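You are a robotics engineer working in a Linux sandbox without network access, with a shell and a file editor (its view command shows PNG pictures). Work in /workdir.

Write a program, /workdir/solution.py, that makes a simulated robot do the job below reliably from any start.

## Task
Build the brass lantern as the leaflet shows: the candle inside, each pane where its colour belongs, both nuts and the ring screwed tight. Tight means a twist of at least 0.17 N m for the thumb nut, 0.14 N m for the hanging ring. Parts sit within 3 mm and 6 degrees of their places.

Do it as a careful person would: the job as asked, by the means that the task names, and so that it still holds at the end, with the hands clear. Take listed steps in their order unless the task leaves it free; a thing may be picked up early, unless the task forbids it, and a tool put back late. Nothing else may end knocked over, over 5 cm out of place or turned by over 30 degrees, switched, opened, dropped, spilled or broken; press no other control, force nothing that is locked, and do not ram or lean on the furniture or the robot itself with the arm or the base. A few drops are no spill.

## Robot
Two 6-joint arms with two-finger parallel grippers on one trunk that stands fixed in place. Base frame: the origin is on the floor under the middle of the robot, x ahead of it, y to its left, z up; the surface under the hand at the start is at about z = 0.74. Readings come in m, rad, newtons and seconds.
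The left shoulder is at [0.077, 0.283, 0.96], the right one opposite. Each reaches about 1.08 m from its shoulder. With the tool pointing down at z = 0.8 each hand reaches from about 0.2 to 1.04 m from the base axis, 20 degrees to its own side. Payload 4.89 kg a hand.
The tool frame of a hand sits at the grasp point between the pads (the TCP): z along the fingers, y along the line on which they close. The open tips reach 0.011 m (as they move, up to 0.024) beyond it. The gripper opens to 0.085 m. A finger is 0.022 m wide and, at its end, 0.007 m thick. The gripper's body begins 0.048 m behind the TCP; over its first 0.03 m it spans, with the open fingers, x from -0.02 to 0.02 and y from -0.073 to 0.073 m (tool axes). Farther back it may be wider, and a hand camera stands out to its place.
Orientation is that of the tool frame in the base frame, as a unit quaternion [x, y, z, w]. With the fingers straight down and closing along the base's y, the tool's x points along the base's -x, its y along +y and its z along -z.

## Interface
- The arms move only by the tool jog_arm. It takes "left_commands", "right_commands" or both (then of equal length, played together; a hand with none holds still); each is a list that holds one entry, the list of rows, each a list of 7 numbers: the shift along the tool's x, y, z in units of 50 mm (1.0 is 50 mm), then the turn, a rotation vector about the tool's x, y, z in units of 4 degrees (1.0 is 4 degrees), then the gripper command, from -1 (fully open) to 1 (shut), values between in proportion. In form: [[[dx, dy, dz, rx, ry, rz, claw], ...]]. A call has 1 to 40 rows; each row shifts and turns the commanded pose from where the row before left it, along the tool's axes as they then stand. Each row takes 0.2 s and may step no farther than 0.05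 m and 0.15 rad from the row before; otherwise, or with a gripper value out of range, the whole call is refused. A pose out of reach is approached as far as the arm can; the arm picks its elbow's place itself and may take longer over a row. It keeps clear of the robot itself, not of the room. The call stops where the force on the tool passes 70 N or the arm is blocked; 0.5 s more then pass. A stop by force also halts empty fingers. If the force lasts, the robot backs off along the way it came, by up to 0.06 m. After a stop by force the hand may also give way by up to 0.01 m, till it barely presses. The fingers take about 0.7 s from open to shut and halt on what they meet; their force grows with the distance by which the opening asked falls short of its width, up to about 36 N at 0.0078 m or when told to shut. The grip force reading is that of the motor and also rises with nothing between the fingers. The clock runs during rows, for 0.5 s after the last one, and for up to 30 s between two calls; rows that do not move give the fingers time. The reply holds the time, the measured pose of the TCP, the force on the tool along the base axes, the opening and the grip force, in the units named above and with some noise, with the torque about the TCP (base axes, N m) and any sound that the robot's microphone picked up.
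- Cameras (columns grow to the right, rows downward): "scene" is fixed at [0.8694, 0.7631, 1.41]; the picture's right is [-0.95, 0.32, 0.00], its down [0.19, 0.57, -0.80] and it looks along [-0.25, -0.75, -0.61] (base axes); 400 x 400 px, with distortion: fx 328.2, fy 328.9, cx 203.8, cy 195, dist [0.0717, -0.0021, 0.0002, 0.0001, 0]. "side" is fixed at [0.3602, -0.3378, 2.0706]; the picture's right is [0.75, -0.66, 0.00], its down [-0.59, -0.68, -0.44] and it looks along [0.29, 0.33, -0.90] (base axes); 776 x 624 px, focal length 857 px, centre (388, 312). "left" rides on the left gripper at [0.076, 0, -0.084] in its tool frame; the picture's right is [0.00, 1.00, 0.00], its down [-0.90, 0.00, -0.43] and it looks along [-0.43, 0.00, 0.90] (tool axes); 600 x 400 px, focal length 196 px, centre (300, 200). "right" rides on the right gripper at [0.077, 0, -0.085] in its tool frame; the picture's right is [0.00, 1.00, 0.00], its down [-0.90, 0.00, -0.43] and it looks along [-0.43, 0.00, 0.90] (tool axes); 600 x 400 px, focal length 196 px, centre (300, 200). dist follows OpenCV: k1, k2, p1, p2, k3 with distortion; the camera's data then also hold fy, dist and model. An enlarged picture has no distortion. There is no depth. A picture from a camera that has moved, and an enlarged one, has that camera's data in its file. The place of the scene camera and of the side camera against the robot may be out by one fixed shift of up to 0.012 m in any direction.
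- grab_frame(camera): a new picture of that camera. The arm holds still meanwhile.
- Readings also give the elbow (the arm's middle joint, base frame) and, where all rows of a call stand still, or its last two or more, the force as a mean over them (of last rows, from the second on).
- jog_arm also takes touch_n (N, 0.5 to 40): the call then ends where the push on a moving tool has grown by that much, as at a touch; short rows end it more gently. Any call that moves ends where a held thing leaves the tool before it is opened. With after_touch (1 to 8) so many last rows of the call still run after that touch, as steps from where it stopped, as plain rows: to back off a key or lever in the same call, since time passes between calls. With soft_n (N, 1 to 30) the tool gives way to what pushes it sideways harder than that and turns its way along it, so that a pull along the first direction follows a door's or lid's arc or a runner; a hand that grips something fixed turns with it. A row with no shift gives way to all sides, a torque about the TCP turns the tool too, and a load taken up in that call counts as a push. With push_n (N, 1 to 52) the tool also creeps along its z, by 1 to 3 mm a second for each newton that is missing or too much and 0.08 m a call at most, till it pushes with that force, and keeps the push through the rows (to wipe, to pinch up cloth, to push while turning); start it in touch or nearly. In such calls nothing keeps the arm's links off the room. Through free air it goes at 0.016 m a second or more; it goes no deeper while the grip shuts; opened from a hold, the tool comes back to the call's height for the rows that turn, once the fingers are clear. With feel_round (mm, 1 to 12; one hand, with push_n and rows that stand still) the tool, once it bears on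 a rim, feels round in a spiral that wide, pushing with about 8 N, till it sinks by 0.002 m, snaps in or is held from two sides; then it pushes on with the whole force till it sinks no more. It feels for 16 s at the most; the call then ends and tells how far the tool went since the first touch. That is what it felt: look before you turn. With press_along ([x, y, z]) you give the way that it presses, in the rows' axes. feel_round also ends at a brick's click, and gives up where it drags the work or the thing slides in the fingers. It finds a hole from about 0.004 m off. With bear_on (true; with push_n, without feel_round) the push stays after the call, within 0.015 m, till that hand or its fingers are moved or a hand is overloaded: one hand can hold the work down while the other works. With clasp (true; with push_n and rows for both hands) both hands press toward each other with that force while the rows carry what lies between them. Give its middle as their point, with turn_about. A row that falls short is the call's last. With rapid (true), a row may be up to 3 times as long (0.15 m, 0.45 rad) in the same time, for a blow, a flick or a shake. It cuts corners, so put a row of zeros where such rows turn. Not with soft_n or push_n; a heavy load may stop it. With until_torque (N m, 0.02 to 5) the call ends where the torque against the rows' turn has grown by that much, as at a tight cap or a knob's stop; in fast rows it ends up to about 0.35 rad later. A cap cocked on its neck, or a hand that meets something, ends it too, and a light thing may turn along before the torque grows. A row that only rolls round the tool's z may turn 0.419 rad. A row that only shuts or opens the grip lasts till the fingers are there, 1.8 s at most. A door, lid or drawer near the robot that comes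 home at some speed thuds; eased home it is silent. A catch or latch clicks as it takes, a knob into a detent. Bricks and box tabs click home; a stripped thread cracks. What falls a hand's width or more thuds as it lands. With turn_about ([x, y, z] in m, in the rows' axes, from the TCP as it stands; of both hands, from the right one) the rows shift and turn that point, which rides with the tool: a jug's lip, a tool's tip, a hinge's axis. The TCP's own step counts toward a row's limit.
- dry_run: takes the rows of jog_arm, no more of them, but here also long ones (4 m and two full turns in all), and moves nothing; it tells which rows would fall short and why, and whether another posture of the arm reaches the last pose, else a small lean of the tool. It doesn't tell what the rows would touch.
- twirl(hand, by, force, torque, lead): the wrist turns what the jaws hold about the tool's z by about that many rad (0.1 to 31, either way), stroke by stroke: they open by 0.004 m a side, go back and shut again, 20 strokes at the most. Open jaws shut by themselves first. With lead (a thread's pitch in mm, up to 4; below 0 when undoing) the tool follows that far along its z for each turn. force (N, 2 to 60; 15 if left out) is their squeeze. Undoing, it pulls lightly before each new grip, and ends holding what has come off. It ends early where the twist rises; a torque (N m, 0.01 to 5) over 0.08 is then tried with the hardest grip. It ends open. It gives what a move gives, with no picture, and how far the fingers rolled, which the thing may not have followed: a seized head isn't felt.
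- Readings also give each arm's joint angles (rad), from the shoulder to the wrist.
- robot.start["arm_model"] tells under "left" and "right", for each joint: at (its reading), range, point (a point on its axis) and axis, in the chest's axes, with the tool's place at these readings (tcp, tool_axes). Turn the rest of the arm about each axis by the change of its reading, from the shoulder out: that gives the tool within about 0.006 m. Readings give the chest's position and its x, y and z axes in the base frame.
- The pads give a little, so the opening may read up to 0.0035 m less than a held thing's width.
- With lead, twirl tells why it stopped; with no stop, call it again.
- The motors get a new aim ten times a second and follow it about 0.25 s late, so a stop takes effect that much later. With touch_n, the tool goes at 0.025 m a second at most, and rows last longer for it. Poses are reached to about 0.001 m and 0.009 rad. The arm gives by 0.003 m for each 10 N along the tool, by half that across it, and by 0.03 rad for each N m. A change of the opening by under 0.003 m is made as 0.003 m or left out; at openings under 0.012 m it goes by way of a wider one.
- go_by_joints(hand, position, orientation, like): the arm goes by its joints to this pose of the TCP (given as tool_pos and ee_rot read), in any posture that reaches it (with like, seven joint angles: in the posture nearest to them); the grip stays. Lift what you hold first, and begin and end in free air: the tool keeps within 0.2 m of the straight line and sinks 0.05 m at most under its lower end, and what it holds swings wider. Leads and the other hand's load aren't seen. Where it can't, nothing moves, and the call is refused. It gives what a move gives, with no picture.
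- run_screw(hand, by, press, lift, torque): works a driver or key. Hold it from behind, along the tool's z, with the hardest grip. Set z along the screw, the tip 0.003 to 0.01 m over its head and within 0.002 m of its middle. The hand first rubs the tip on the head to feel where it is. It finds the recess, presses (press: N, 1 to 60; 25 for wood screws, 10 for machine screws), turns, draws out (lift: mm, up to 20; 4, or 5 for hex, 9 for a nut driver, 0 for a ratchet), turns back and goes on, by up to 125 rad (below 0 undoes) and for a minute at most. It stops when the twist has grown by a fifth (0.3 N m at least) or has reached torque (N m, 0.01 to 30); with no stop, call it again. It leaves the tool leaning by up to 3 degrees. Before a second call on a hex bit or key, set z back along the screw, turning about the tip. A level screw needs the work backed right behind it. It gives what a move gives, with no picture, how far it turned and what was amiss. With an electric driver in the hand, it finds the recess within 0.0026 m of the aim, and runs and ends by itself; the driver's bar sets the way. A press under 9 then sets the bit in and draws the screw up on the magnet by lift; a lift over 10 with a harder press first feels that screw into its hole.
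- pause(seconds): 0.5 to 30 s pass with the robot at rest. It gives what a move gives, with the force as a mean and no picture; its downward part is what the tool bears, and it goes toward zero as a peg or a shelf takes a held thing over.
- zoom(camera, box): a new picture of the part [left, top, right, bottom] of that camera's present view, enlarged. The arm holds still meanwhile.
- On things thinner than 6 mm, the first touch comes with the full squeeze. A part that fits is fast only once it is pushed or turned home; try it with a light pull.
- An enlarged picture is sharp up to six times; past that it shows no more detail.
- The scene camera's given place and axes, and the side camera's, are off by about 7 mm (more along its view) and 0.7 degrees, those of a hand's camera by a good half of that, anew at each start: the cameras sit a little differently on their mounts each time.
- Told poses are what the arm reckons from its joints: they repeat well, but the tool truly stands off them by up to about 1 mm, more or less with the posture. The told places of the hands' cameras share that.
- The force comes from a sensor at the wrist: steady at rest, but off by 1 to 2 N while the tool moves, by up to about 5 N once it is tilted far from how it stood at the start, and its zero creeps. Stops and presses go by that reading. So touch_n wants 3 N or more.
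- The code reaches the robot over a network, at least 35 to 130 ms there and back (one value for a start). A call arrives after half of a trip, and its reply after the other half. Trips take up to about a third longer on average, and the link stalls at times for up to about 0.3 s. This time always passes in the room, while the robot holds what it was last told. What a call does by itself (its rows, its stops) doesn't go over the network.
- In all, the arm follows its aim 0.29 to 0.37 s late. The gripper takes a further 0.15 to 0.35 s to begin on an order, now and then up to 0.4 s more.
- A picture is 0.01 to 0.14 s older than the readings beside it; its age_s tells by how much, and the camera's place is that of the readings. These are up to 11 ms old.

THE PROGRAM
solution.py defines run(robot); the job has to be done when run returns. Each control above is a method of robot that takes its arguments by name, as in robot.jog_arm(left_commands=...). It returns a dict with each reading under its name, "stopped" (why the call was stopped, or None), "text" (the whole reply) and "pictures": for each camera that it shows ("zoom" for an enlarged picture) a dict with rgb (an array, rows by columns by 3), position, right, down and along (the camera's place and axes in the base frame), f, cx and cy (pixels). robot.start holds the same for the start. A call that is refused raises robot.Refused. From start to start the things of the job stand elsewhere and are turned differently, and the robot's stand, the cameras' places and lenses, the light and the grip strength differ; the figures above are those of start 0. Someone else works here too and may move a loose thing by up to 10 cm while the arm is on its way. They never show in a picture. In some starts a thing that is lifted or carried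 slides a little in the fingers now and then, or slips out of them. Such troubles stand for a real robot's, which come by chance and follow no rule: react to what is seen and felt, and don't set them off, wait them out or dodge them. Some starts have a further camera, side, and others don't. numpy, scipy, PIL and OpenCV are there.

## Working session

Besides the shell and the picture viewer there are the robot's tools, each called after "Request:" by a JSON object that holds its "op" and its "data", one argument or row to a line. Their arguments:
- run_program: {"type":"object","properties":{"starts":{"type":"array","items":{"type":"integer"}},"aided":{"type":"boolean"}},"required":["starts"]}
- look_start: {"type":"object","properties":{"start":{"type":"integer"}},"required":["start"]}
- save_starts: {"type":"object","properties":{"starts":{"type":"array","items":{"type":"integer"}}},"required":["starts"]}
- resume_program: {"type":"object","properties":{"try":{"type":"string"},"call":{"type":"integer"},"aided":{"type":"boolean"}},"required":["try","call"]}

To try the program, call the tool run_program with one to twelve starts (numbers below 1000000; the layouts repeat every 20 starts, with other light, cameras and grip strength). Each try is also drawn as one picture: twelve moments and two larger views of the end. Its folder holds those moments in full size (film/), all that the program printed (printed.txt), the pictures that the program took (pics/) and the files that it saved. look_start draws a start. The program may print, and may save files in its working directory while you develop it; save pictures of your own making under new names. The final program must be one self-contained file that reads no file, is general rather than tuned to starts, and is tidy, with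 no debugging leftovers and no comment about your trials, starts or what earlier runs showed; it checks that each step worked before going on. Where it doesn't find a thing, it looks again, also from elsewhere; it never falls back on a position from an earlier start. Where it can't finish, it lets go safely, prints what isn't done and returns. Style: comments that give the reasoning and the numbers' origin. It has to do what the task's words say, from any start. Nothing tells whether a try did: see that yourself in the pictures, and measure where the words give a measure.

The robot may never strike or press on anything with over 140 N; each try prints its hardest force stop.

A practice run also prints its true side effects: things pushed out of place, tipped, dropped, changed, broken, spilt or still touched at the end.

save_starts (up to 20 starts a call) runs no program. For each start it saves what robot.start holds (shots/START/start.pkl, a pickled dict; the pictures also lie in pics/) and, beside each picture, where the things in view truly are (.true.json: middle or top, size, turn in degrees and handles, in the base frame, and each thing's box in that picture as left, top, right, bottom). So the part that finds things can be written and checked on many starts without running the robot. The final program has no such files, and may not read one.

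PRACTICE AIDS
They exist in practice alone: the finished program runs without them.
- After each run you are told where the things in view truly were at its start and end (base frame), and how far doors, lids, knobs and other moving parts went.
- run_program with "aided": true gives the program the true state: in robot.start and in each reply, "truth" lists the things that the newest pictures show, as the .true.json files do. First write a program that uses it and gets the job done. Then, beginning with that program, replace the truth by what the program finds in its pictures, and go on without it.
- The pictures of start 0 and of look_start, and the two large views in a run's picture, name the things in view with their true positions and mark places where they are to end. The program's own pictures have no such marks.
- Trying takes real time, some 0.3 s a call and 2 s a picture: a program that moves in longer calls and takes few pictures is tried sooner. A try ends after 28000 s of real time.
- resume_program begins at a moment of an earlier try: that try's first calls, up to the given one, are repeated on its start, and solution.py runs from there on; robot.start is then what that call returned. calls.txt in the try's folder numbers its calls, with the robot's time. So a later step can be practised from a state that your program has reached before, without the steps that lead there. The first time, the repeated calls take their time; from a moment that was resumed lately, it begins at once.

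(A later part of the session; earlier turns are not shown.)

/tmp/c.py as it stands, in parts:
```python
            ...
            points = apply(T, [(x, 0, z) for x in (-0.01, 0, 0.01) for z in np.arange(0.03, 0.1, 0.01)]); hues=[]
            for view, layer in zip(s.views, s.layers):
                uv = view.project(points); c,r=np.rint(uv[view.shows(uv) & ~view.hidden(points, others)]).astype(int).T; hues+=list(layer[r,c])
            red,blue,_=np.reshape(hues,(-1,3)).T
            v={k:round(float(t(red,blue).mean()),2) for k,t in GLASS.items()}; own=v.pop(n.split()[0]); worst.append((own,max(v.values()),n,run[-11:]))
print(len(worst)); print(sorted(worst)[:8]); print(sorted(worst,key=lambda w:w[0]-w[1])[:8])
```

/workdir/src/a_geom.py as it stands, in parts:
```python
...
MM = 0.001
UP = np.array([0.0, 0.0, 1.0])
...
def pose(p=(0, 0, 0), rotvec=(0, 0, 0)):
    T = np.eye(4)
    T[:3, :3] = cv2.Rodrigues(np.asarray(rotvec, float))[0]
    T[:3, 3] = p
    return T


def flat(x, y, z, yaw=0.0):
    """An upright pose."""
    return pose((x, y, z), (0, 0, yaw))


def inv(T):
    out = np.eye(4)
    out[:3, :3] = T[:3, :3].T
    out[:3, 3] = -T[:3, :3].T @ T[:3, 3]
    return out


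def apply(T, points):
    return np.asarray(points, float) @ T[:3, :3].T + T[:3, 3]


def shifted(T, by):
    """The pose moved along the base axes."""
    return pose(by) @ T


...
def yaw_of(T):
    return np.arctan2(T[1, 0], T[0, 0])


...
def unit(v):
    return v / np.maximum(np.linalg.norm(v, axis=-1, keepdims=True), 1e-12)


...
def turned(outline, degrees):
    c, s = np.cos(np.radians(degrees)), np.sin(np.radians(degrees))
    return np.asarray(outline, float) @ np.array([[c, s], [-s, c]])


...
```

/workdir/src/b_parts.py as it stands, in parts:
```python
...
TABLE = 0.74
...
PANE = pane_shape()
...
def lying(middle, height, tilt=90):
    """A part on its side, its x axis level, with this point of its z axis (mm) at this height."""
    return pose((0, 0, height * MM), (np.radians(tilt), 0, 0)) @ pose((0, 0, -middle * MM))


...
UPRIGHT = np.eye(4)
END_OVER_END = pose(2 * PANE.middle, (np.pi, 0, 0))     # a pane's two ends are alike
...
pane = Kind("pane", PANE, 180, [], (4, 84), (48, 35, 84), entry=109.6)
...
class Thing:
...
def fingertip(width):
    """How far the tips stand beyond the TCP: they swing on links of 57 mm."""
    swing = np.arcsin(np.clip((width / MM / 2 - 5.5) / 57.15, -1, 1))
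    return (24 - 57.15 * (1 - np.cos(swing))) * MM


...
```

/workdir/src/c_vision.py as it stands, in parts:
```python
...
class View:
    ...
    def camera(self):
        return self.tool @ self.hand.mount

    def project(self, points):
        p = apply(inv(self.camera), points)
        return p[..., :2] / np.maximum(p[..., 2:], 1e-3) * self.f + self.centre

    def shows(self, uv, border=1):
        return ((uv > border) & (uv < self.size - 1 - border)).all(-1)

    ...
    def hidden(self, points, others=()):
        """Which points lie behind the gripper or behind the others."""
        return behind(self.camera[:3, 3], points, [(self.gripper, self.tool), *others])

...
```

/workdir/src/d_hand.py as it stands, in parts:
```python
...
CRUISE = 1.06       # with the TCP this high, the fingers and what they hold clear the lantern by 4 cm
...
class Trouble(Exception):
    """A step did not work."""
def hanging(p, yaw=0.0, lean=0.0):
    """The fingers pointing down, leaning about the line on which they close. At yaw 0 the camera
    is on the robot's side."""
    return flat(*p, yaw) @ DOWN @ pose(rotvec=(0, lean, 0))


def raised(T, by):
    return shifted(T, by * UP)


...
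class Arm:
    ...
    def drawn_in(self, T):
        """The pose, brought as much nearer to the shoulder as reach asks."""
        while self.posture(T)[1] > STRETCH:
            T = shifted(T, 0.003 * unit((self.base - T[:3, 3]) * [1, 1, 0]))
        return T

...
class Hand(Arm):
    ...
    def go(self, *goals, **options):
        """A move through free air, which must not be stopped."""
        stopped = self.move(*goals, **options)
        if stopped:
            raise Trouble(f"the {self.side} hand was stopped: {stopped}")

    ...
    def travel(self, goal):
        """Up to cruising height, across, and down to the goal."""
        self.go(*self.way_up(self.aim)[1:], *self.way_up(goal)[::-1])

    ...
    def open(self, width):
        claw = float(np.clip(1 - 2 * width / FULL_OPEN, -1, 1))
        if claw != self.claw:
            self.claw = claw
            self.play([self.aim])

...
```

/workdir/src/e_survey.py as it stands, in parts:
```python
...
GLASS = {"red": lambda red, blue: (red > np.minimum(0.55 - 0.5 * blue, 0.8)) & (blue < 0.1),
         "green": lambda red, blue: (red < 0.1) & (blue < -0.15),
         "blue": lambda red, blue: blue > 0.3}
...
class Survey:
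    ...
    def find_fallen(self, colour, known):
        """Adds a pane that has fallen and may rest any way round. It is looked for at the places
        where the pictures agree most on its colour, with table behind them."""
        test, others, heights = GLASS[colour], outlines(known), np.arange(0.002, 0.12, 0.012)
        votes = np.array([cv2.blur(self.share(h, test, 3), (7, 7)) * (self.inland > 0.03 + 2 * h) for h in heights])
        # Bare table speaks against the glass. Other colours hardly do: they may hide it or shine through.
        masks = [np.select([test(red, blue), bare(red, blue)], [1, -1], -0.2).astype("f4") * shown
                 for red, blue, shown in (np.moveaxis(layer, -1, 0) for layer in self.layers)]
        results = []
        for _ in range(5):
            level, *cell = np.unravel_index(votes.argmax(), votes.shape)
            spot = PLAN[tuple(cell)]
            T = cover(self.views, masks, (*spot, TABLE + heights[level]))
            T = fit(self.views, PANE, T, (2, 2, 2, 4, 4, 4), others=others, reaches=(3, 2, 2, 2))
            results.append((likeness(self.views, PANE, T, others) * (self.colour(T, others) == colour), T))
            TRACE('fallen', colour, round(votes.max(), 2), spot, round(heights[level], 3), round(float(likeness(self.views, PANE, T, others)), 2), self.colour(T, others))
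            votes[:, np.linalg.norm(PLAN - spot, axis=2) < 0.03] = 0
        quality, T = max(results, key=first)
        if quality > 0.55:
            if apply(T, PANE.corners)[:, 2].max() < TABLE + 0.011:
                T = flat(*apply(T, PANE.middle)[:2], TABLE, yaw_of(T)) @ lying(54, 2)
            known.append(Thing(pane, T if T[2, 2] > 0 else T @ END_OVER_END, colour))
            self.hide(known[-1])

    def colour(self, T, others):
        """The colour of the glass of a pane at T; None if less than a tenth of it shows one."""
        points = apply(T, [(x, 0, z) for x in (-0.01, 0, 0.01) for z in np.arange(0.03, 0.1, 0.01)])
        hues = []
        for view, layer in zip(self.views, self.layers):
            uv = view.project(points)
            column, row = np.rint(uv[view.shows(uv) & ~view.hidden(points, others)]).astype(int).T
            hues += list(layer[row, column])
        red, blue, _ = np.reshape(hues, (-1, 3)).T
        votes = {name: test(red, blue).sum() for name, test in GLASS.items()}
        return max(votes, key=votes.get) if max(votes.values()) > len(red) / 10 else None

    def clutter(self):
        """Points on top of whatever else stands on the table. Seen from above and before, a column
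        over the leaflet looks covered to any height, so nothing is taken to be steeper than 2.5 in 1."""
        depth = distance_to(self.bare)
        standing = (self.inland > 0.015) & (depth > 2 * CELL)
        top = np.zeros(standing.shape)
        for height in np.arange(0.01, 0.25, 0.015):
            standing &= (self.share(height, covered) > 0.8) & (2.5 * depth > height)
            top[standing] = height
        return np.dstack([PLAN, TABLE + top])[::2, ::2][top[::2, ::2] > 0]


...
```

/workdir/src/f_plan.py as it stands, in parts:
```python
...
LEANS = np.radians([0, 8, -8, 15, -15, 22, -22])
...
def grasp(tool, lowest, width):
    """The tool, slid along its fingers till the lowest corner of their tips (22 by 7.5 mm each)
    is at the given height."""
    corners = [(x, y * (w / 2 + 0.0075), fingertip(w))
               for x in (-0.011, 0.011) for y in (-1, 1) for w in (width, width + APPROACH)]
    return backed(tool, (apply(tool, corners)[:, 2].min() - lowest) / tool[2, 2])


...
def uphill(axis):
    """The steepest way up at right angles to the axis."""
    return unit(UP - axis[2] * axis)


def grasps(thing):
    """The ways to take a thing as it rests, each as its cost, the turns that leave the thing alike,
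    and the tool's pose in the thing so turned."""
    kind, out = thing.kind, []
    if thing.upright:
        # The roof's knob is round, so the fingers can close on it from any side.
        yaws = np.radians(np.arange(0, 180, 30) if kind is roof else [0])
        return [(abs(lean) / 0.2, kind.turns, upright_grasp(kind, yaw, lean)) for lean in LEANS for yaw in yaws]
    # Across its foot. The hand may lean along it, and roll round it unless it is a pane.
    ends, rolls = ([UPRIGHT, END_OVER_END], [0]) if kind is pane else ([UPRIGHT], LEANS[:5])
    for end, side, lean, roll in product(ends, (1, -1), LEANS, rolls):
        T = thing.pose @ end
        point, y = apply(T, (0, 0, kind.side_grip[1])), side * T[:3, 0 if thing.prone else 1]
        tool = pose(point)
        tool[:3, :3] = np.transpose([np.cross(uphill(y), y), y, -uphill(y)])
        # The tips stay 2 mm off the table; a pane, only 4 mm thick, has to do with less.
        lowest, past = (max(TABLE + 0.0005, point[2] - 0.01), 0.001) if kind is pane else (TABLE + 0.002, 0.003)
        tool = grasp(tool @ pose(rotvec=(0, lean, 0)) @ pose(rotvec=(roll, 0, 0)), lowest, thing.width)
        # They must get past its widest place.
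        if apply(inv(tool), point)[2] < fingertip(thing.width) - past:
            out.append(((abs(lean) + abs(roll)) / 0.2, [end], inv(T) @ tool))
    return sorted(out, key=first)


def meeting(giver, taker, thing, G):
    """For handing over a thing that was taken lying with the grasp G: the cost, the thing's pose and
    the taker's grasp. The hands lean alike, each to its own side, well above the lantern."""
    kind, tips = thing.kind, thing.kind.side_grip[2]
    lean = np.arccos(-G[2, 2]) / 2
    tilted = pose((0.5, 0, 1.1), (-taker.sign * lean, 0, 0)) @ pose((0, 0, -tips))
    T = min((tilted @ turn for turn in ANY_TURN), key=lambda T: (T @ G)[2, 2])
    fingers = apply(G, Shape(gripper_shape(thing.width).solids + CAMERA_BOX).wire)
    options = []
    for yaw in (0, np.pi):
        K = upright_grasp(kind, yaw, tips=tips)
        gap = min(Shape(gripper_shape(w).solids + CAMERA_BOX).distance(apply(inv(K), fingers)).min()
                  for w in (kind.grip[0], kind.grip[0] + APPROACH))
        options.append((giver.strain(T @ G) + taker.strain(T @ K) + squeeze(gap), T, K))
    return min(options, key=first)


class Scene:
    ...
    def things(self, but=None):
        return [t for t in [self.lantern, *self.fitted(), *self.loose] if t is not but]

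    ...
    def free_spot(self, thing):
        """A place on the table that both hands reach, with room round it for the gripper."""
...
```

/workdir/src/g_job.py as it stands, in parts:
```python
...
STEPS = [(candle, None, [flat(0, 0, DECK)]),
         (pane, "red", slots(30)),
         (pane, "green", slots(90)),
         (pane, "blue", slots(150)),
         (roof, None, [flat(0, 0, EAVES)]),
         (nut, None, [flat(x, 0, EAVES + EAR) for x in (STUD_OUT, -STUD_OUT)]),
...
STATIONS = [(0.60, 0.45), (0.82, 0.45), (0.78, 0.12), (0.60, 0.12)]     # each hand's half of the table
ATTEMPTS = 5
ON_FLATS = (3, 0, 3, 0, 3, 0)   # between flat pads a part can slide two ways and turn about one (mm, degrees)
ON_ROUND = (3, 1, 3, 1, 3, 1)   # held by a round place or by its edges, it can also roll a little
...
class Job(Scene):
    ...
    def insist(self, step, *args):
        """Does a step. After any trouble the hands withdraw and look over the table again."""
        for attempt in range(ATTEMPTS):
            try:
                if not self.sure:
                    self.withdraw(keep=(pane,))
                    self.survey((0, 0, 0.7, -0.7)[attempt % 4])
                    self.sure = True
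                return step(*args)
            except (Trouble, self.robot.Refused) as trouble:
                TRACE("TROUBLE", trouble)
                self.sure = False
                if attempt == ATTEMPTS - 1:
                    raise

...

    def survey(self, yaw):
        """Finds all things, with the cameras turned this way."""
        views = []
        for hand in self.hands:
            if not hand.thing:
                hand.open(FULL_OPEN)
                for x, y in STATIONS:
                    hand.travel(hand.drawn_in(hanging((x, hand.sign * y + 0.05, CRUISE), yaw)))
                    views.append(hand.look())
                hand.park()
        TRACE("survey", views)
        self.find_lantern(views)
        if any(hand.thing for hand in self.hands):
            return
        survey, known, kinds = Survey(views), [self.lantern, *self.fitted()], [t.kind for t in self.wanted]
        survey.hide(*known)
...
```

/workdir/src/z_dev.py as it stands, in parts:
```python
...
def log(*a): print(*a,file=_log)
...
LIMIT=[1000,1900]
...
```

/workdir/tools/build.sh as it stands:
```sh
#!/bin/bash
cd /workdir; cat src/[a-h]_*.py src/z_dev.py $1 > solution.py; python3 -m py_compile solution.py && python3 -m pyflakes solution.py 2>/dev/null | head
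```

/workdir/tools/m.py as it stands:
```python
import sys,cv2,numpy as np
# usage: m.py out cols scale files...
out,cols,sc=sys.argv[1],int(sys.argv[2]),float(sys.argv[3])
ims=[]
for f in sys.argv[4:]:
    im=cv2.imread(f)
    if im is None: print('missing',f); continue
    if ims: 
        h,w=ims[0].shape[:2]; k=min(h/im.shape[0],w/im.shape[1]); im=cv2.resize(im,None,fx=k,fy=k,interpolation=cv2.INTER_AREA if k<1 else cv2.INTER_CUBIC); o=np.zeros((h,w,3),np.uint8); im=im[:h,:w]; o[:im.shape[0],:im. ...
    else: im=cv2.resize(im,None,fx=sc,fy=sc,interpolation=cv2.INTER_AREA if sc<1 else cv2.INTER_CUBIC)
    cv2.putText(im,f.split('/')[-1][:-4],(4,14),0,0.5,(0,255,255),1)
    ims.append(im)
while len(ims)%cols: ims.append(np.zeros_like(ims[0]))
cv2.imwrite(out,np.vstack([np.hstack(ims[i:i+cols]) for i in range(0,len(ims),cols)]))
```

```bash
cd /workdir && cat > tools/sub.py <<'E'
def sub(p,pairs):
    s=open(p).read()
    for a,b in pairs:
        assert s.count(a)==1,(p,a,s.count(a))
        s=s.replace(a,b)
    open(p,'w').write(s)
def part(p,a,b):
    s=open(p).read(); i=s.index(a); return s[i:s.index(b,i)]
E
python3 - <<'E'
exec(open('tools/sub.py').read())
sub('src/f_plan.py',[(part('src/f_plan.py',"    # Across its foot. The hand may lean","def meeting"),'''    # Across it, near its foot. The hand may lean along it, and roll round it unless it is a pane.
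    ends, along, rolls = [UPRIGHT], [kind.side_grip[1]], LEANS[:5]
    if kind is pane:
        ends, along, rolls = [UPRIGHT, END_OVER_END], np.array([35, 54, 15]) * MM, [0]
    for end, z, side, lean, roll in product(ends, along, (1, -1), LEANS, rolls):
        T = thing.pose @ end
        y = side * (unit(np.cross(T[:3, 2], UP)) if thing.prone else T[:3, 1])
        tool = pose(apply(T, (0, 0, z)))
        tool[:3, :3] = np.transpose([np.cross(uphill(y), y), y, -uphill(y)])
        # The tips must get 3 mm past its widest place and stay 2 mm off the table. At a pane, which
        # is only 4 mm thick, that place is the lower edge, and less has to do.
        widest, past, lowest = tool[:3, 3], 0.003, TABLE + 0.002
        if kind is pane:
            widest = widest - thing.prone * 0.024 * np.sign(T[2, 0]) * T[:3, 0]
            past, lowest = 0.001, max(TABLE + 0.0005, widest[2] - 0.01)
        tool = grasp(tool @ pose(rotvec=(0, lean, 0)) @ pose(rotvec=(roll, 0, 0)), lowest, thing.width)
        if apply(inv(tool), widest)[2] < fingertip(thing.width) - past:
            out.append(((abs(lean) + abs(roll)) / 0.2, [end], inv(T) @ tool))
    return sorted(out, key=first)


''')])
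sub('src/e_survey.py',[(part('src/e_survey.py',"    def colour(self","    def clutter"),'''    def colour(self, T, others):
        """The colour of the glass of a pane at T, or None. A picture counts as much as it faces the glass."""
        points = apply(T, [(x, 0, z) for x in (-0.01, 0, 0.01) for z in np.arange(0.03, 0.1, 0.01)])
        votes = dict.fromkeys(GLASS, 0)
        for view, layer in zip(self.views, self.layers):
            uv = view.project(points)
            column, row = np.rint(uv[view.shows(uv) & ~view.hidden(points, others)]).astype(int).T
            facing = abs(unit(points.mean(0) - view.camera[:3, 3]) @ T[:3, 1])
            for name, test in GLASS.items():
                votes[name] += facing * test(*layer[row, column, :2].T).sum()
        return max(votes, key=votes.get) if max(votes.values()) > 0.5 else None

''')])
sub('src/g_job.py',[
("self.survey((0, 0, 0.7, -0.7)[attempt % 4])","self.survey(*VIEWPOINTS[attempt])"),
("for attempt in range(ATTEMPTS):","for attempt in range(len(VIEWPOINTS)):"),
("if attempt == ATTEMPTS - 1:","if attempt == len(VIEWPOINTS) - 1:"),
("ATTEMPTS = 5\n","# For each attempt at a step: how far the stations are moved ahead, and how the cameras are turned.\nVIEWPOINTS = [(0, 0), (-0.03, 0), (0, 0.7), (0, -0.7), (0.04, 0), (-0.06, 0.3)]\n"),
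('''    def survey(self, yaw):
        """Finds all things, with the cameras turned this way."""''','''    def survey(self, ahead, yaw):
        """Finds all things."""'''),
("hanging((x, hand.sign * y + 0.05, CRUISE), yaw)","hanging((x + ahead, hand.sign * y + 0.05, CRUISE), yaw)"),
])
E
sed -i 's/^            for view, layer in zip(s.views, s.layers):/            vv=dict.fromkeys(GLASS,0)\n&/; s/hues+=list(layer\[r,c\])/fa=abs(unit(points.mean(0)-view.camera[:3,3])@T[:3,1]); vv={k:vv[k]+fa*t(*layer[r,c,:2].T).sum() for k,t in GLASS.items()}/; /red,blue,_=np.reshape/d; s/v={k:round(float(t(red,blue).mean()),2) for k,t in GLASS.items()}/v={k:round(float(x),2) for k,x in vv.items()}/' /tmp/c.py; python3 /tmp/c.py;  python3 /tmp/q.py | awk 'NR%2==0 || /scene/' | cut -c1-170
```

```text
168
[(1.31, 0.0, 'green pane', '011_start33'), (2.24, 0.0, 'green pane', '011_start37'), (4.05, 0.0, 'red pane', '011_start32'), (4.41, 0.0, 'red pane', '010_start27'), (4.99, 0.0, 'green pane', '014_start55'), (5.92, 0.0, 'red pane', '014_start52'), (6.3, 1.21, 'blue pane', '011_start33'), (6.88, 0.0, 'green pane', '011_start35')]
[(1.31, 0.0, 'green pane', '011_start33'), (2.24, 0.0, 'green pane', '011_start37'), (4.05, 0.0, 'red pane', '011_start32'), (4.41, 0.0, 'red pane', '010_start27'), (4.99, 0.0, 'green pane', '014_start55'), (6.3, 1.21, 'blue pane', '011_start33'), (5.92, 0.0, 'red pane', '014_start52'), (6.88, 0.0, 'green pane', '011_start35')]
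/tmp/scene_015_start112_1.pkl
   green pane [814.67 393.45 795.39] [ 0.07 -0.15  0.99] cost 1.5 ('left', array([-0.16,  0.03, -0.99]), 50.0) 0.1 s
/tmp/scene_015_start112_2.pkl
   green pane [805.63 397.82 811.22] [ 0.   -0.26  0.97] cost 1.7 ('left', array([-0.25,  0.04, -0.97]), 50.0) 0.2 s
/tmp/scene_015_start112_3.pkl
   green pane [805.91 397.23 811.65] [-0.01  0.25  0.97] cost 1.7 ('left', array([-0.25,  0.03, -0.97]), 50.0) 0.1 s
/tmp/scene_016_start41_1.pkl
   red pane [775.12   2.04 750.84] [-0.28 -0.96  0.06] cost 100.0 None 5.1 s
   red pane [706.16 211.38 756.09] [ 0.05 -0.96  0.26] cost 3.1 ('left', array([ 0.,  0., -1.]), np.float64(10.2)) 3.7 s
   green pane [ 748.56 -181.59  760.77] [-0.02 -0.94  0.34] cost 1.5 ('right', array([ 0.,  0., -1.]), np.float64(16.0)) 2.1 s
   green pane [665.19 243.55 748.07] [-0.33  0.94  0.  ] cost 100.0 None 0.0 s
   blue pane [736.89 178.73 757.54] [-0.02 -0.96  0.28] cost 3.0 ('left', array([-0.,  0., -1.]), np.float64(16.2)) 5.2 s
   blue pane [785.14 -35.21 761.51] [-0.02 -0.96  0.29] cost 6.2 ('right', array([-0.07,  0.12, -0.99]), np.float64(6.0)) 6.4 s
/tmp/scene_016_start42_1.pkl
   red pane [584.06 284.03 742.  ] [0. 1. 0.] cost 2.7 ('left', array([-0.,  0., -1.]), np.float64(31.5)) 0.5 s
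   red pane [680.75  82.94 766.04] [1.   0.01 0.  ] cost 4.5 ('right', array([ 0.04,  0.37, -0.93]), np.float64(15.3)) 3.7 s
   green pane [ 626.24 -160.84  742.  ] [0. 1. 0.] cost 6.0 ('right', array([-0., -0., -1.]), np.float64(4.6)) 0.2 s
   green pane [599.89 390.81 823.39] [-0.02  0.    1.  ] cost 1.3 ('left', array([-0.01,  0.02, -1.  ]), 50.0) 0.1 s
   blue pane [640.88 253.22 759.44] [-0.02  0.95  0.31] cost 2.6 ('left', array([-0., -0., -1.]), np.float64(12.2)) 1.5 s
   blue pane [651.29 -87.45 764.02] [-0.32  0.91  0.27] cost 7.2 ('right', array([-0.,  0., -1.]), np.float64(4.2)) 1.1 s
/tmp/scene_016_start45_1.pkl
   red pane [647.33  84.76 759.  ] [-0.26 -0.95  0.18] cost 1.6 ('left', array([-0.,  0., -1.]), np.float64(17.0)) 2.4 s
   green pane [786.43 139.81 742.  ] [0. 1. 0.] cost 1.9 ('left', array([-0.,  0., -1.]), np.float64(25.0)) 0.9 s
   green pane [ 852.24 -274.48  742.  ] [0. 1. 0.] cost 2.6 ('right', array([ 0., -0., -1.]), np.float64(36.4)) 0.4 s
   blue pane [662.11  19.38 764.67] [1. 0. 0.] cost 8.2 ('left', array([-0.1 , -0.24, -0.97]), np.float64(4.6)) 6.8 s
```

```bash
cd /workdir && python3 - <<'E'
exec(open('tools/sub.py').read())
sub('src/e_survey.py',[('''            if apply(T, PANE.corners)[:, 2].max() < TABLE + 0.011:
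                T = flat(*apply(T, PANE.middle)[:2], TABLE, yaw_of(T)) @ lying(54, 2)
''','''            # Heights come out some 2 mm wrong, too much for taking a pane off the table.
            heights = apply(T, PANE.corners)[:, 2] - TABLE
            T = raised(T, max(-heights.min(), 0))
            if heights.max() < 0.011:
                T = flat(*apply(T, PANE.middle)[:2], TABLE, yaw_of(T)) @ lying(54, 2)
''')])
E
cat > src/y_exp.py <<'E'


LIMIT[:]=[650,1300]
_pick=Job.pick; _dropped=[]; _rng=np.random.default_rng(5)
def pick(self, thing, onward):
    hand,G=_pick(self, thing, onward)
    n=sum(k==str(thing) for k in _dropped)
    if thing.kind is pane and thing.pose[2,2]>0.9999 and n<1:
        a=_rng.uniform(0,6.28); d=thing.pose[:3,1]*_rng.choice([-1,1])*_rng.uniform(0.005,0.05)+thing.pose[:3,0]*_rng.uniform(-.01,.01)
        hand.go(hand.drawn_in(shifted(hand.aim,d)),rest=0)
    elif thing.kind in (candle,nut) and thing.upright and n<1:
        spot=self.free_spot(thing); T=hanging((*spot[:2,3],0.795 if thing.kind is candle else 0.775),hand.sign*-0.8,np.radians(-55))
        hand.travel(T)
    else: return hand,G
    _dropped.append(str(thing)); log('DROP',thing)
    hand.thing=None; hand.open(thing.width+0.008)
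    raise Trouble('dropped on purpose')
Job.pick=pick
_build=Job.build
def build(self):
    y=[t for t in self.robot.start['truth'] if t['name']=='lantern frame'][0]['centre'][1]
    STEPS[:]=STEPS[1:4] if y>0.03 else [STEPS[0],STEPS[4],(nut,None,STEPS[5][2][:1])]
    self.wanted=[Thing(kind, None, colour) for kind, colour, places in STEPS for _ in places]
    if y>0.03: self.wanted+=[Thing(k,None) for k in (roof,candle,nut,nut,ring)]
    else: self.wanted+=[Thing(k,None) for k in (nut,ring)]+[Thing(pane,None,c) for c in GLASS for _ in (0,1)]
    _build(self)
Job.build=build
E
tools/build.sh src/y_exp.py
```

```text
(no output)
```

Request:
{"op": "run_program", "data": {
  "starts": [41,42,45,46],
  "aided": true
}}

```text
start 41: the program ran to its end; ended at 686 s after 332 calls; force stops 0; side effects: none; picture: runs/017_start41/film.png
truly, at the start (base frame, m): lantern frame middle [0.689, 0.058, 0.814], turned 4.0 degrees; green pane middle [0.754, 0.342, 0.802], turned -69.0 degrees; red pane middle [0.781, 0.272, 0.802], turned -69.0 degrees; blue pane middle [0.808, 0.202, 0.802], turned -69.0 degrees; red pane middle [0.783, -0.107, 0.802], turned -73.0 degrees; blue pane middle [0.805, -0.178, 0.802], turned -73.0 degrees; green pane middle [0.827, -0.25, 0.802], turned -73.0 degrees; pillar candle middle [0.538, 0.215, 0.776], turned 173.0 degrees; lantern roof middle [0.632, -0.198, 0.781], turned 179.0 degrees; thumb nut middle [0.609, 0.207, 0.755], turned 0.0 degrees; thumb nut middle [0.655, 0.407, 0.755], turned -156.0 degrees; hanging ring middle [0.639, -0.097, 0.748], turned 99.0 degrees; pane rack middle [0.805, -0.178, 0.753], turned -73.0 degrees; pane rack middle [0.781, 0.272, 0.753], turned -69.0 degrees
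truly, at the end (base frame, m): lantern frame middle [0.689, 0.058, 0.814], turned 4.0 degrees; green pane middle [0.686, 0.109, 0.818], turned 4.0 degrees; red pane middle [0.731, 0.087, 0.818], turned -56.0 degrees; blue pane middle [0.644, 0.081, 0.818], turned 64.0 degrees; red pane middle [0.648, 0.03, 0.818], turned -56.0 degrees; blue pane middle [0.735, 0.036, 0.818], turned 64.0 degrees; green pane middle [0.693, 0.008, 0.818], turned 4.0 degrees; pillar candle middle [0.538, 0.215, 0.776], turned 173.0 degrees; lantern roof middle [0.632, -0.198, 0.781], turned 179.0 degrees; thumb nut middle [0.609, 0.207, 0.755], turned 0.0 degrees; thumb nut middle [0.655, 0.407, 0.755], turned -156.0 degrees; hanging ring middle [0.639, -0.097, 0.748], turned 99.0 degrees
The lantern is built.

start 42: the program ran to its end; ended at 591 s after 304 calls; force stops 0; side effects: none; picture: runs/017_start42/film.png
truly, at the start (base frame, m): lantern frame middle [0.542, 0.104, 0.814], turned 158.0 degrees; green pane middle [0.607, 0.419, 0.802], turned -55.0 degrees; red pane middle [0.65, 0.357, 0.802], turned -55.0 degrees; blue pane middle [0.693, 0.296, 0.802], turned -55.0 degrees; red pane middle [0.731, -0.029, 0.802], turned -95.0 degrees; blue pane middle [0.724, -0.103, 0.802], turned -95.0 degrees; green pane middle [0.718, -0.178, 0.802], turned -95.0 degrees; pillar candle middle [0.748, 0.199, 0.776], turned 179.0 degrees; lantern roof middle [0.634, -0.367, 0.781], turned -98.0 degrees; thumb nut middle [0.76, 0.143, 0.755], turned -74.0 degrees; thumb nut middle [0.446, 0.378, 0.755], turned -94.0 degrees; hanging ring middle [0.631, -0.117, 0.748], turned -76.0 degrees; pane rack middle [0.65, 0.357, 0.753], turned -55.0 degrees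; pane rack middle [0.724, -0.103, 0.753], turned -95.0 degrees
truly, at the end (base frame, m): lantern frame middle [0.542, 0.104, 0.814], turned 158.0 degrees; green pane middle [0.561, 0.151, 0.818], turned -22.0 degrees; red pane middle [0.591, 0.11, 0.818], turned -82.0 degrees; blue pane middle [0.511, 0.143, 0.818], turned -142.0 degrees; red pane middle [0.491, 0.098, 0.818], turned -82.0 degrees; blue pane middle [0.572, 0.064, 0.818], turned -142.0 degrees; green pane middle [0.523, 0.057, 0.818], turned 158.0 degrees; pillar candle middle [0.748, 0.199, 0.776], turned 179.0 degrees; lantern roof middle [0.634, -0.367, 0.781], turned -98.0 degrees; thumb nut middle [0.76, 0.143, 0.755], turned -74.0 degrees; thumb nut middle [0.446, 0.378, 0.755], turned -94.0 degrees; hanging ring middle [0.631, -0.117, 0.748], turned -76.0 degrees; pane rack middle [0.65, 0.358, 0.753], turned -55.0 degrees
The lantern is built.

start 45: the program ran to its end; ended at 665 s after 296 calls; force stops 0; side effects: none; picture: runs/017_start45/film.png
truly, at the start (base frame, m): lantern frame middle [0.721, -0.056, 0.814], turned -70.0 degrees; green pane middle [0.728, 0.287, 0.802], turned -110.0 degrees; red pane middle [0.702, 0.216, 0.802], turned -110.0 degrees; blue pane middle [0.676, 0.146, 0.802], turned -110.0 degrees; red pane middle [0.761, -0.215, 0.802], turned -94.0 degrees; blue pane middle [0.756, -0.289, 0.802], turned -94.0 degrees; green pane middle [0.751, -0.364, 0.802], turned -94.0 degrees; pillar candle middle [0.541, -0.092, 0.776], turned -68.0 degrees; lantern roof middle [0.612, -0.311, 0.781], turned -82.0 degrees; thumb nut middle [0.859, 0.226, 0.755], turned 161.0 degrees; thumb nut middle [0.538, -0.036, 0.755], turned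 111.0 degrees; hanging ring middle [0.777, -0.462, 0.748], turned 62.0 degrees; pane rack middle [0.702, 0.216, 0.753], turned -110.0 degrees; pane rack middle [0.756, -0.289, 0.753], turned -94.0 degrees
truly, at the end (base frame, m): lantern frame middle [0.721, -0.056, 0.814], turned -70.0 degrees; green pane middle [0.728, 0.287, 0.802], turned -110.0 degrees; red pane middle [0.702, 0.216, 0.802], turned -110.0 degrees; blue pane middle [0.676, 0.146, 0.802], turned -110.0 degrees; red pane middle [0.761, -0.215, 0.802], turned -94.0 degrees; blue pane middle [0.756, -0.289, 0.802], turned -94.0 degrees; green pane middle [0.751, -0.364, 0.802], turned -94.0 degrees; pillar candle middle [0.721, -0.056, 0.8], turned 58.0 degrees; lantern roof middle [0.721, -0.056, 0.915], turned -70.0 degrees; thumb nut middle [0.694, 0.02, 0.892], turned 79.0 degrees; thumb nut middle [0.54, 0.027, 0.755], turned -107.0 degrees; hanging ring middle [0.777, -0.462, 0.748], turned 62.0 degrees
The lantern is built.

start 46: the program ran to its end; ended at 653 s after 302 calls; force stops 0; side effects: none; picture: runs/017_start46/film.png
truly, at the start (base frame, m): lantern frame middle [0.641, -0.008, 0.814], turned 99.0 degrees; green pane middle [0.63, 0.294, 0.802], turned -68.0 degrees; red pane middle [0.658, 0.225, 0.802], turned -68.0 degrees; blue pane middle [0.687, 0.155, 0.802], turned -68.0 degrees; red pane middle [0.73, -0.192, 0.802], turned -95.0 degrees; blue pane middle [0.723, -0.267, 0.802], turned -95.0 degrees; green pane middle [0.716, -0.341, 0.802], turned -95.0 degrees; pillar candle middle [0.481, 0.182, 0.776], turned 6.0 degrees; lantern roof middle [0.56, -0.354, 0.781], turned 95.0 degrees; thumb nut middle [0.598, 0.418,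 0.755], turned 159.0 degrees; thumb nut middle [0.5, 0.028, 0.755], turned -107.0 degrees; hanging ring middle [0.524, -0.142, 0.748], turned -99.0 degrees; pane rack middle [0.658, 0.225, 0.753], turned -68.0 degrees; pane rack middle [0.723, -0.267, 0.753], turned -95.0 degrees
truly, at the end (base frame, m): lantern frame middle [0.641, -0.007, 0.814], turned 99.0 degrees; green pane middle [0.63, 0.294, 0.802], turned -68.0 degrees; red pane middle [0.658, 0.225, 0.802], turned -68.0 degrees; blue pane middle [0.687, 0.155, 0.802], turned -68.0 degrees; red pane middle [0.73, -0.192, 0.802], turned -95.0 degrees; blue pane middle [0.723, -0.267, 0.802], turned -95.0 degrees; green pane middle [0.716, -0.341, 0.802], turned -95.0 degrees; pillar candle middle [0.641, -0.008, 0.8], turned 106.0 degrees; lantern roof middle [0.64, -0.007, 0.915], turned 98.0 degrees; thumb nut middle [0.511, 0.162, 0.755], turned -69.0 degrees; thumb nut middle [0.629, 0.072, 0.892], turned -177.0 degrees; hanging ring middle [0.524, -0.142, 0.748], turned -99.0 degrees
The lantern is built.
```

```bash
cd /workdir; for s in 41 42 45 46; do echo == $s; grep -h "DROP\|TROUBLE\|FALLEN\|LOCATE\|GIVER\|TAKER\|TOUCH\|PUSHED\|PLAN\|STOP" runs/017_start$s/log.txt | grep -v "the push on\|until_torque\|touch_n" | cut -c1-150 | awk '!/^FALLEN/ || (++n%5==1)'; done
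```

```text
== 41
PLAN red pane 0 1.5 left
LOCATE 009_locate_pane red pane q 0.9  moved [-0.41  0.14 -0.  ] [-0.11 -0.   -0.14]
DROP red pane
TROUBLE dropped on purpose
FALLEN red 0.96 [0.81 0.28] 0.026 0.76 red
PLAN red pane 1 2.2 right
LOCATE 018_locate_pane red pane q 0.84  moved [-3.51 -0.65 -0.  ] [-0.48 -0.    0.52]
TOUCH 0.6
LOCATE 029_locate_pane red pane q 0.92  moved [-0.03 -0.    0.31] [ 0.11 -1.39 -0.  ]
TROUBLE no hand can get at the red pane
FALLEN red 0.98 [0.81 0.28] 0.026 0.76 red
LOCATE 038_locate_pane red pane q 0.94  moved [-0.56 -0.03  0.23] [-0.02  0.42  0.  ]
LOCATE 039_locate_pane red pane q 0.95  moved [ 0.25  0.01 -0.01] [-0.    0.09  0.  ]
IN GIVER 040_ingiver_pane pane q 0.9  moved [-0.12  1.01  0.63] [0.3  0.25 0.28]
FROM TAKER 041_fromtaker_pane pane q 0.95  moved [ 0.31 -0.06  0.71] [-0.1  -0.08  1.88]
TOUCH 0.6
PLAN green pane 0 1.4 left
LOCATE 052_locate_pane green pane q 0.88  moved [-0.27 -0.3  -0.  ] [-0.07 -0.    0.03]
DROP green pane
TROUBLE dropped on purpose
FALLEN green 0.89 [0.78 0.37] 0.05 0.81 green
PLAN green pane 0 1.4 left
LOCATE 061_locate_pane green pane q 0.71  moved [ 6.49 -4.71 -0.18] [ 0.63 -0.   -0.91]
TOUCH -5.0
PLAN green pane 0 1.5 right
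LOCATE 072_locate_pane green pane q 0.9  moved [ 0.42  0.81 -0.  ] [-0.06 -0.    0.12]
TOUCH 0.6
PLAN blue pane 0 1.7 left
LOCATE 083_locate_pane blue pane q 0.91  moved [-0.14 -1.01  0.  ] [-0.68  0.   -0.01]
DROP blue pane
TROUBLE dropped on purpose
FALLEN blue 0.53 [1.09 0.53] 0.002 0.3 None
PLAN blue pane 0 1.7 left
LOCATE 092_locate_pane blue pane q 0.65  moved [-2.46  1.21 -0.  ] [-0.07 -0.    1.76]
TOUCH 1.2
PLAN blue pane 0 1.9 right
LOCATE 103_locate_pane blue pane q 0.92  moved [0.44 0.73 0.  ] [0.04 0.   0.37]
TOUCH 0.4
== 42
PLAN red pane 0 1.5 left
LOCATE 009_locate_pane red pane q 0.89  moved [-2.83 -0.28 -0.  ] [-0.53 -0.   -0.29]
DROP red pane
TROUBLE dropped on purpose
FALLEN red 1.0 [0.59 0.32] 0.014 0.89 red
PLAN red pane 0 1.9 left
LOCATE 018_locate_pane red pane q 0.9  moved [ 1.04 -0.39 -0.  ] [-0.05  0.   -0.  ]
TOUCH 0.9
LOCATE 025_locate_pane red pane q 0.97  moved [-0.34  0.    2.2 ] [-0.    0.14 -0.  ]
IN GIVER 026_ingiver_pane pane q 0.85  moved [-0.07  0.82 -0.56] [-0.41  0.02 -0.01]
FROM TAKER 027_fromtaker_pane pane q 0.79  moved [-0.88 -1.11 -1.4 ] [ 0.51  0.11 -0.04]
TOUCH 1.1
PLAN green pane 1 1.4 left
LOCATE 034_locate_pane green pane q 0.9  moved [ 0.86  0.93 -0.  ] [ 0.08 -0.    0.5 ]
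DROP green pane
TROUBLE dropped on purpose
FALLEN green 0.58 [ 0.77 -0.13] 0.002 0.58 green
PLAN green pane 0 1.4 left
LOCATE 043_locate_pane green pane q 0.88  moved [-0.31  1.01  0.  ] [ 0.29  0.   -0.91]
TOUCH 0.8
PLAN green pane 0 2.2 right
LOCATE 050_locate_pane green pane q 0.91  moved [0.87 0.76 0.  ] [ 0.06  0.   -0.03]
TOUCH 0.8
PLAN blue pane 1 1.4 left
LOCATE 061_locate_pane blue pane q 0.91  moved [ 0.59 -0.14  0.  ] [ 0.06  0.   -0.09]
DROP blue pane
TROUBLE dropped on purpose
FALLEN blue 1.0 [0.67 0.28] 0.026 0.82 blue
PLAN blue pane 1 2.0 right
LOCATE 070_locate_pane blue pane q 0.93  moved [ 0.71 -0.04 -0.  ] [-0.27 -0.   -0.58]
TOUCH 0.4
LOCATE 081_locate_pane blue pane q 0.84  moved [ 0.85 -0.   -0.1 ] [-0.   -0.47  0.  ]
IN GIVER 082_ingiver_pane pane q 0.86  moved [-0.1   0.65  1.01] [-1.22  0.3  -0.26]
FROM TAKER 083_fromtaker_pane pane q 0.83  moved [-3.75 -0.68  1.01] [ 1.57 -0.14  0.  ]
TOUCH 0.4
== 45
PLAN candle 0 2.6 right
LOCATE 009_locate_candle candle q 0.89  moved [-0.11 -0.16 -0.  ] [-0. -0. -0.]
DROP candle
TROUBLE dropped on purpose
LOCATE 018_locate_candle candle q 0.69  moved [0.17 0.   0.73] [ 0.   -0.51  0.  ]
IN GIVER 019_ingiver_candle candle q 0.74  moved [-0.14 -0.31 -0.64] [ 0.27  0.31 -0.  ]
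FROM TAKER 020_fromtaker_candle candle q 0.89  moved [-0.57  1.98 -1.14] [ 1.5  -0.25 -0.04]
PLAN candle 0 3.1 left
LOCATE 021_locate_candle candle q 0.92  moved [ 0.45 -2.02  0.  ] [0. 0. 0.]
TOUCH 1.2
PLAN roof 0 0.0 right
LOCATE 032_locate_frame frame q 0.93  moved [ 0.67 -0.46  0.  ] [ 0.    0.   -0.34]
LOCATE 033_locate_roof roof q 0.02  moved [-0.43 -7.33  0.  ] [ 0.    0.   -2.73]
TROUBLE the roof is not where it was
PLAN roof 0 0.0 right
LOCATE 042_locate_frame frame q 0.91  moved [0.28 0.51 0.  ] [ 0.   0.  -0.2]
LOCATE 043_locate_roof roof q 0.97  moved [ 0.08  0.29 -0.  ] [-0.    0.   -0.07]
TOUCH 0.3
PLAN nut 0 0.7 left
LOCATE 049_locate_nut nut q 0.88  moved [ 0.15 -0.69 -0.  ] [0. 0. 0.]
DROP nut
TROUBLE dropped on purpose
LOCATE 058_locate_nut nut q 0.64  moved [ 1.09  0.   -0.27] [-0.  -3.1 -0. ]
IN GIVER 059_ingiver_nut nut q 0.61  moved [ 0.46 -7.95 -2.27] [-1.14  0.14  0.17]
FROM TAKER 060_fromtaker_nut nut q 0.5  moved [-0.62 10.47  2.21] [ 0.09 -0.01  0.02]
PLAN nut 0 0.4 left
LOCATE 061_locate_nut nut q 0.87  moved [-0.24 -1.32 -0.  ] [-0. -0. -0.]
TOUCH 6.6
LOCATE 072_locate_frame frame q 0.88  moved [ 1.01 -0.63  0.  ] [-0.   -0.   -0.32]
LOCATE 073_locate_frame frame q 0.87  moved [0.33 0.16 0.  ] [-0.   -0.    0.05]
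== 46
PLAN candle 0 2.6 left
LOCATE 009_locate_candle candle q 0.91  moved [ 0.17  1.17 -0.  ] [ 0. -0.  0.]
DROP candle
TROUBLE dropped on purpose
LOCATE 018_locate_candle candle q 0.9  moved [-0.81  0.    1.01] [ 0.   -0.37  0.  ]
IN GIVER 019_ingiver_candle candle q 0.74  moved [ 0.14  0.48 -0.08] [ 0.91 -0.01  0.03]
FROM TAKER 020_fromtaker_candle candle q 0.89  moved [ 0.02  0.62 -1.19] [-0.69 -0.53 -0.03]
PLAN candle 0 2.6 left
LOCATE 021_locate_candle candle q 0.84  moved [ 0.81 -0.78  0.  ] [0. 0. 0.]
TOUCH 3.0
PUSHED 3.0
PLAN roof 0 0.0 right
LOCATE 032_locate_frame frame q 0.9  moved [-0.02  0.34  0.  ] [-0.   -0.   -0.51]
LOCATE 033_locate_roof roof q 0.96  moved [ 0.62  0.79 -0.  ] [-0.    0.   -0.19]
TOUCH -0.4
PLAN nut 0 0.4 left
LOCATE 042_locate_nut nut q 0.8  moved [ 0.33  0.64 -0.  ] [-0.  0. -0.]
DROP nut
TROUBLE dropped on purpose
PLAN nut 0 0.4 left
LOCATE 051_locate_nut nut q 0.24  moved [-7.72  1.16  0.  ] [-0. -0.  0.]
TROUBLE the nut is not where it was
LOCATE 060_locate_nut nut q 0.52  moved [-0.81 -0.    0.47] [ 0.   -0.68 -0.  ]
IN GIVER 061_ingiver_nut nut q 0.51  moved [0.17 0.91 0.79] [-2.61 -0.19 -0.02]
FROM TAKER 062_fromtaker_nut nut q 0.64  moved [ 0.3   0.97 -0.53] [ 0.05  0.11 -0.01]
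PLAN nut 0 0.4 left
LOCATE 063_locate_nut nut q 0.9  moved [ 0.83  0.7  -0.  ] [-0. -0.  0.]
TOUCH 6.4
LOCATE 074_locate_frame frame q 0.85  moved [ 0.49  0.49 -0.  ] [-0.   -0.    0.13]
LOCATE 075_locate_frame frame q 0.96  moved [ 0.18 -0.12 -0.  ] [-0.    0.    0.13]
```

```bash
cd /workdir && sed -n '/^DROP green/,/^LOCATE 072/p' runs/017_start41/log.txt | grep -v "SPOT\|^PANE" | cut -c1-200 | tail -42; cd runs/017_start41; python3 ../../tools/m.py /tmp/a.png 3 0.7 061_*.jpg 064_*.jpg 065_*.jpg 068_*.jpg 069_*.jpg 071_*.jpg
```

```text
LANTERN 0.80559266994979 [-0.08 -0.12 -0.  ] [ 0.   -0.   -0.49]
FALLEN green 0.89 [0.78 0.37] 0.05 0.81 green
FALLEN green 0.73 [0.77 0.34] 0.11 0.78 green
FALLEN green 0.58 [0.79 0.4 ] 0.05 0.8 green
FALLEN green 0.52 [0.81 0.43] 0.002 0.6 green
FALLEN green 0.5 [0.94 0.17] 0.038 0.73 None
FOUND frame [689.31  58.11]; red pane [647.56  30.14]; red pane [731.05  86.08]; roof [ 631.22 -198.19]; rack [ 804.4  -178.52]; rack [781.24 273.18]; green pane [ 826.38 -250.23]; blue pane [ 804.4  
PLAN green pane 0 1.4 left
    [195] jog_arm l 1  t=410.7 p=[ 449.7  519.4 1060.1] F=[0.1 0.2 0.2] T=[-0.01  0.   -0.02] w=22.2 q7=-0.588
    [196] jog_arm l 15  t=414.5 p=[780.8 361.7 920.7] F=[0.1 0.1 0.7] T=[ 0.    0.   -0.02] w=22.2 q7=-1.213
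LOCATE 061_locate_pane green pane q 0.71  moved [ 6.49 -4.71 -0.18] [ 0.63 -0.   -0.91]
    [198] jog_arm l 14 {'touch_n': 4} t=418.2 p=[777.8 351.2 865.6] F=[-0.2  0.2  0.2] T=[-0.02 -0.04  0.01] w=22.2 q7=-1.21
    [199] jog_arm l 1  t=419.8 p=[777.8 351.2 865.7] F=[-0.2 -0.1  0.8] T=[0.01 0.   0.  ] w=3.9 q7=-1.21
    [200] jog_arm l 4  t=421.4 p=[777.3 351.  890.1] F=[-0.2  0.5 -0.9] T=[-0.06 -0.05 -0.03] w=3.9 q7=-1.21
    [201] jog_arm l 8  t=423.7 p=[ 778.3  351.3 1059.6] F=[-0.3  0.4 -1. ] T=[-0.04 -0.06 -0.02] w=3.9 q7=-1.21
    [202] jog_arm l 13  t=427.1 p=[ 686.1  108.3 1010.5] F=[ 0.2  0.1 -0.2] T=[-0.01  0.02 -0.01] w=3.9 q7=0.333
    [203] jog_arm r 19  t=431.7 p=[ 686.   -75.6 1123.6] F=[ 0.4 -2.4 -3. ] T=[0.57 0.11 0.08] w=85.0 q7=-1.459
    [204] jog_arm l 8 {'touch_n': 4} t=434.1 p=[685.9 108.4 986.4] F=[ 0.4 -0.1  0. ] T=[ 0.02  0.04 -0.01] w=3.9 q7=0.332
OWN 062_own_frame frame q 0.91  moved [-0.3   1.61  0.  ] [0.   0.   0.37]
SIDE 063_side_frame frame q 0.84  moved [ 0.17 -1.27 -0.31] [0.02 0.06 0.06]
HELD 064_held_pane pane q 0.71 [0.74, 0.68] moved [-2.81  0.    1.35] [ 0.   -0.09 -0.  ]
MISS [-2.34 -1.39  1.36] [-0.06  0.01 -0.46]
    [208] jog_arm l 1  t=436.2 p=[687.7 109.8 994.7] F=[ 0.2  0.  -0.6] T=[-0.01  0.02 -0.02] w=3.9 q7=0.339
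    [209] jog_arm l 5 {'touch_n': 4} t=437.9 p=[688.5 109.7 985.4] F=[-0.2  0.2  0.3] T=[-0.02 -0.03  0.  ] w=3.9 q7=0.339
OWN 066_own_frame frame q 0.91  moved [-0.05 -0.14 -0.  ] [0.   0.   0.02]
SIDE 067_side_frame frame q 0.85  moved [ 0.22 -1.19 -0.27] [0.01 0.06 0.03]
HELD 068_held_pane pane q 0.69 [0.72, 0.67] moved [0.   0.   0.51] [ 0.   -0.03 -0.  ]
MISS [0.11 0.01 0.6 ] [-0.08  0.02 -0.05]
    [213] jog_arm l 1  t=440.1 p=[688.5 109.6 983.3] F=[ 0.1 -0.2  0.3] T=[ 0.05 -0.01  0.  ] w=3.9 q7=0.339
    [214] jog_arm l 5 {'touch_n': 5} t=441.8 p=[688.4 109.6 974.9] F=[ 0.1 -0.1 -0.1] T=[ 0.02 -0.01 -0.01] w=3.9 q7=0.339
    [215] jog_arm l 20 {'touch_n': 8} t=446.6 p=[688.7 109.2 879.1] F=[-0.1  0.1  0.5] T=[-0.03 -0.02  0.  ] w=3.9 q7=0.342
    [216] jog_arm l 7 {'touch_n': 5} t=448.7 p=[688.4 109.1 865. ] F=[ 0.4 -0.2 -0.4] T=[0.03 0.05 0.  ] w=3.9 q7=0.342
TOUCH -5.0
    [217] jog_arm l 1  t=450.1 p=[688.4 109.1 864.9] F=[ 0.4 -0.4  0.2] T=[ 0.05  0.05 -0.01] w=16.0 q7=0.342
    [218] jog_arm l 8  t=452.5 p=[ 688.   109.2 1060.3] F=[ 0.1  0.1 -0.3] T=[-0.02  0.   -0.03] w=16.0 q7=0.342
SIDE 070_side_frame frame q 0.82  moved [ 0.28 -1.12 -0.35] [0.02 0.06 0.03]
SEEN 071_seen_pane pane q 0.85  moved [-0.01  0.04  0.44] [0. 0. 0.]
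PLAN green pane 0 1.5 right
    [221] jog_arm r 1  t=455.2 p=[ 685.9  -75.8 1123.6] F=[ 0.9 -2.4 -2.8] T=[0.55 0.17 0.12] w=21.8 q7=-1.459
    [222] jog_arm l 12  t=458.3 p=[ 447.8  518.5 1060.7] F=[ 0.  -0.5 -0.3] T=[ 0.08 -0.02 -0.01] w=16.0 q7=-0.583
    [223] jog_arm r 32  t=465.5 p=[ 826.8 -251.2  910.9] F=[0.5 0.2 0. ] T=[-0.02  0.08  0.02] w=21.8 q7=1.319
LOCATE 072_locate_pane green pane q 0.9  moved [ 0.42  0.81 -0.  ] [-0.06 -0.    0.12]
```

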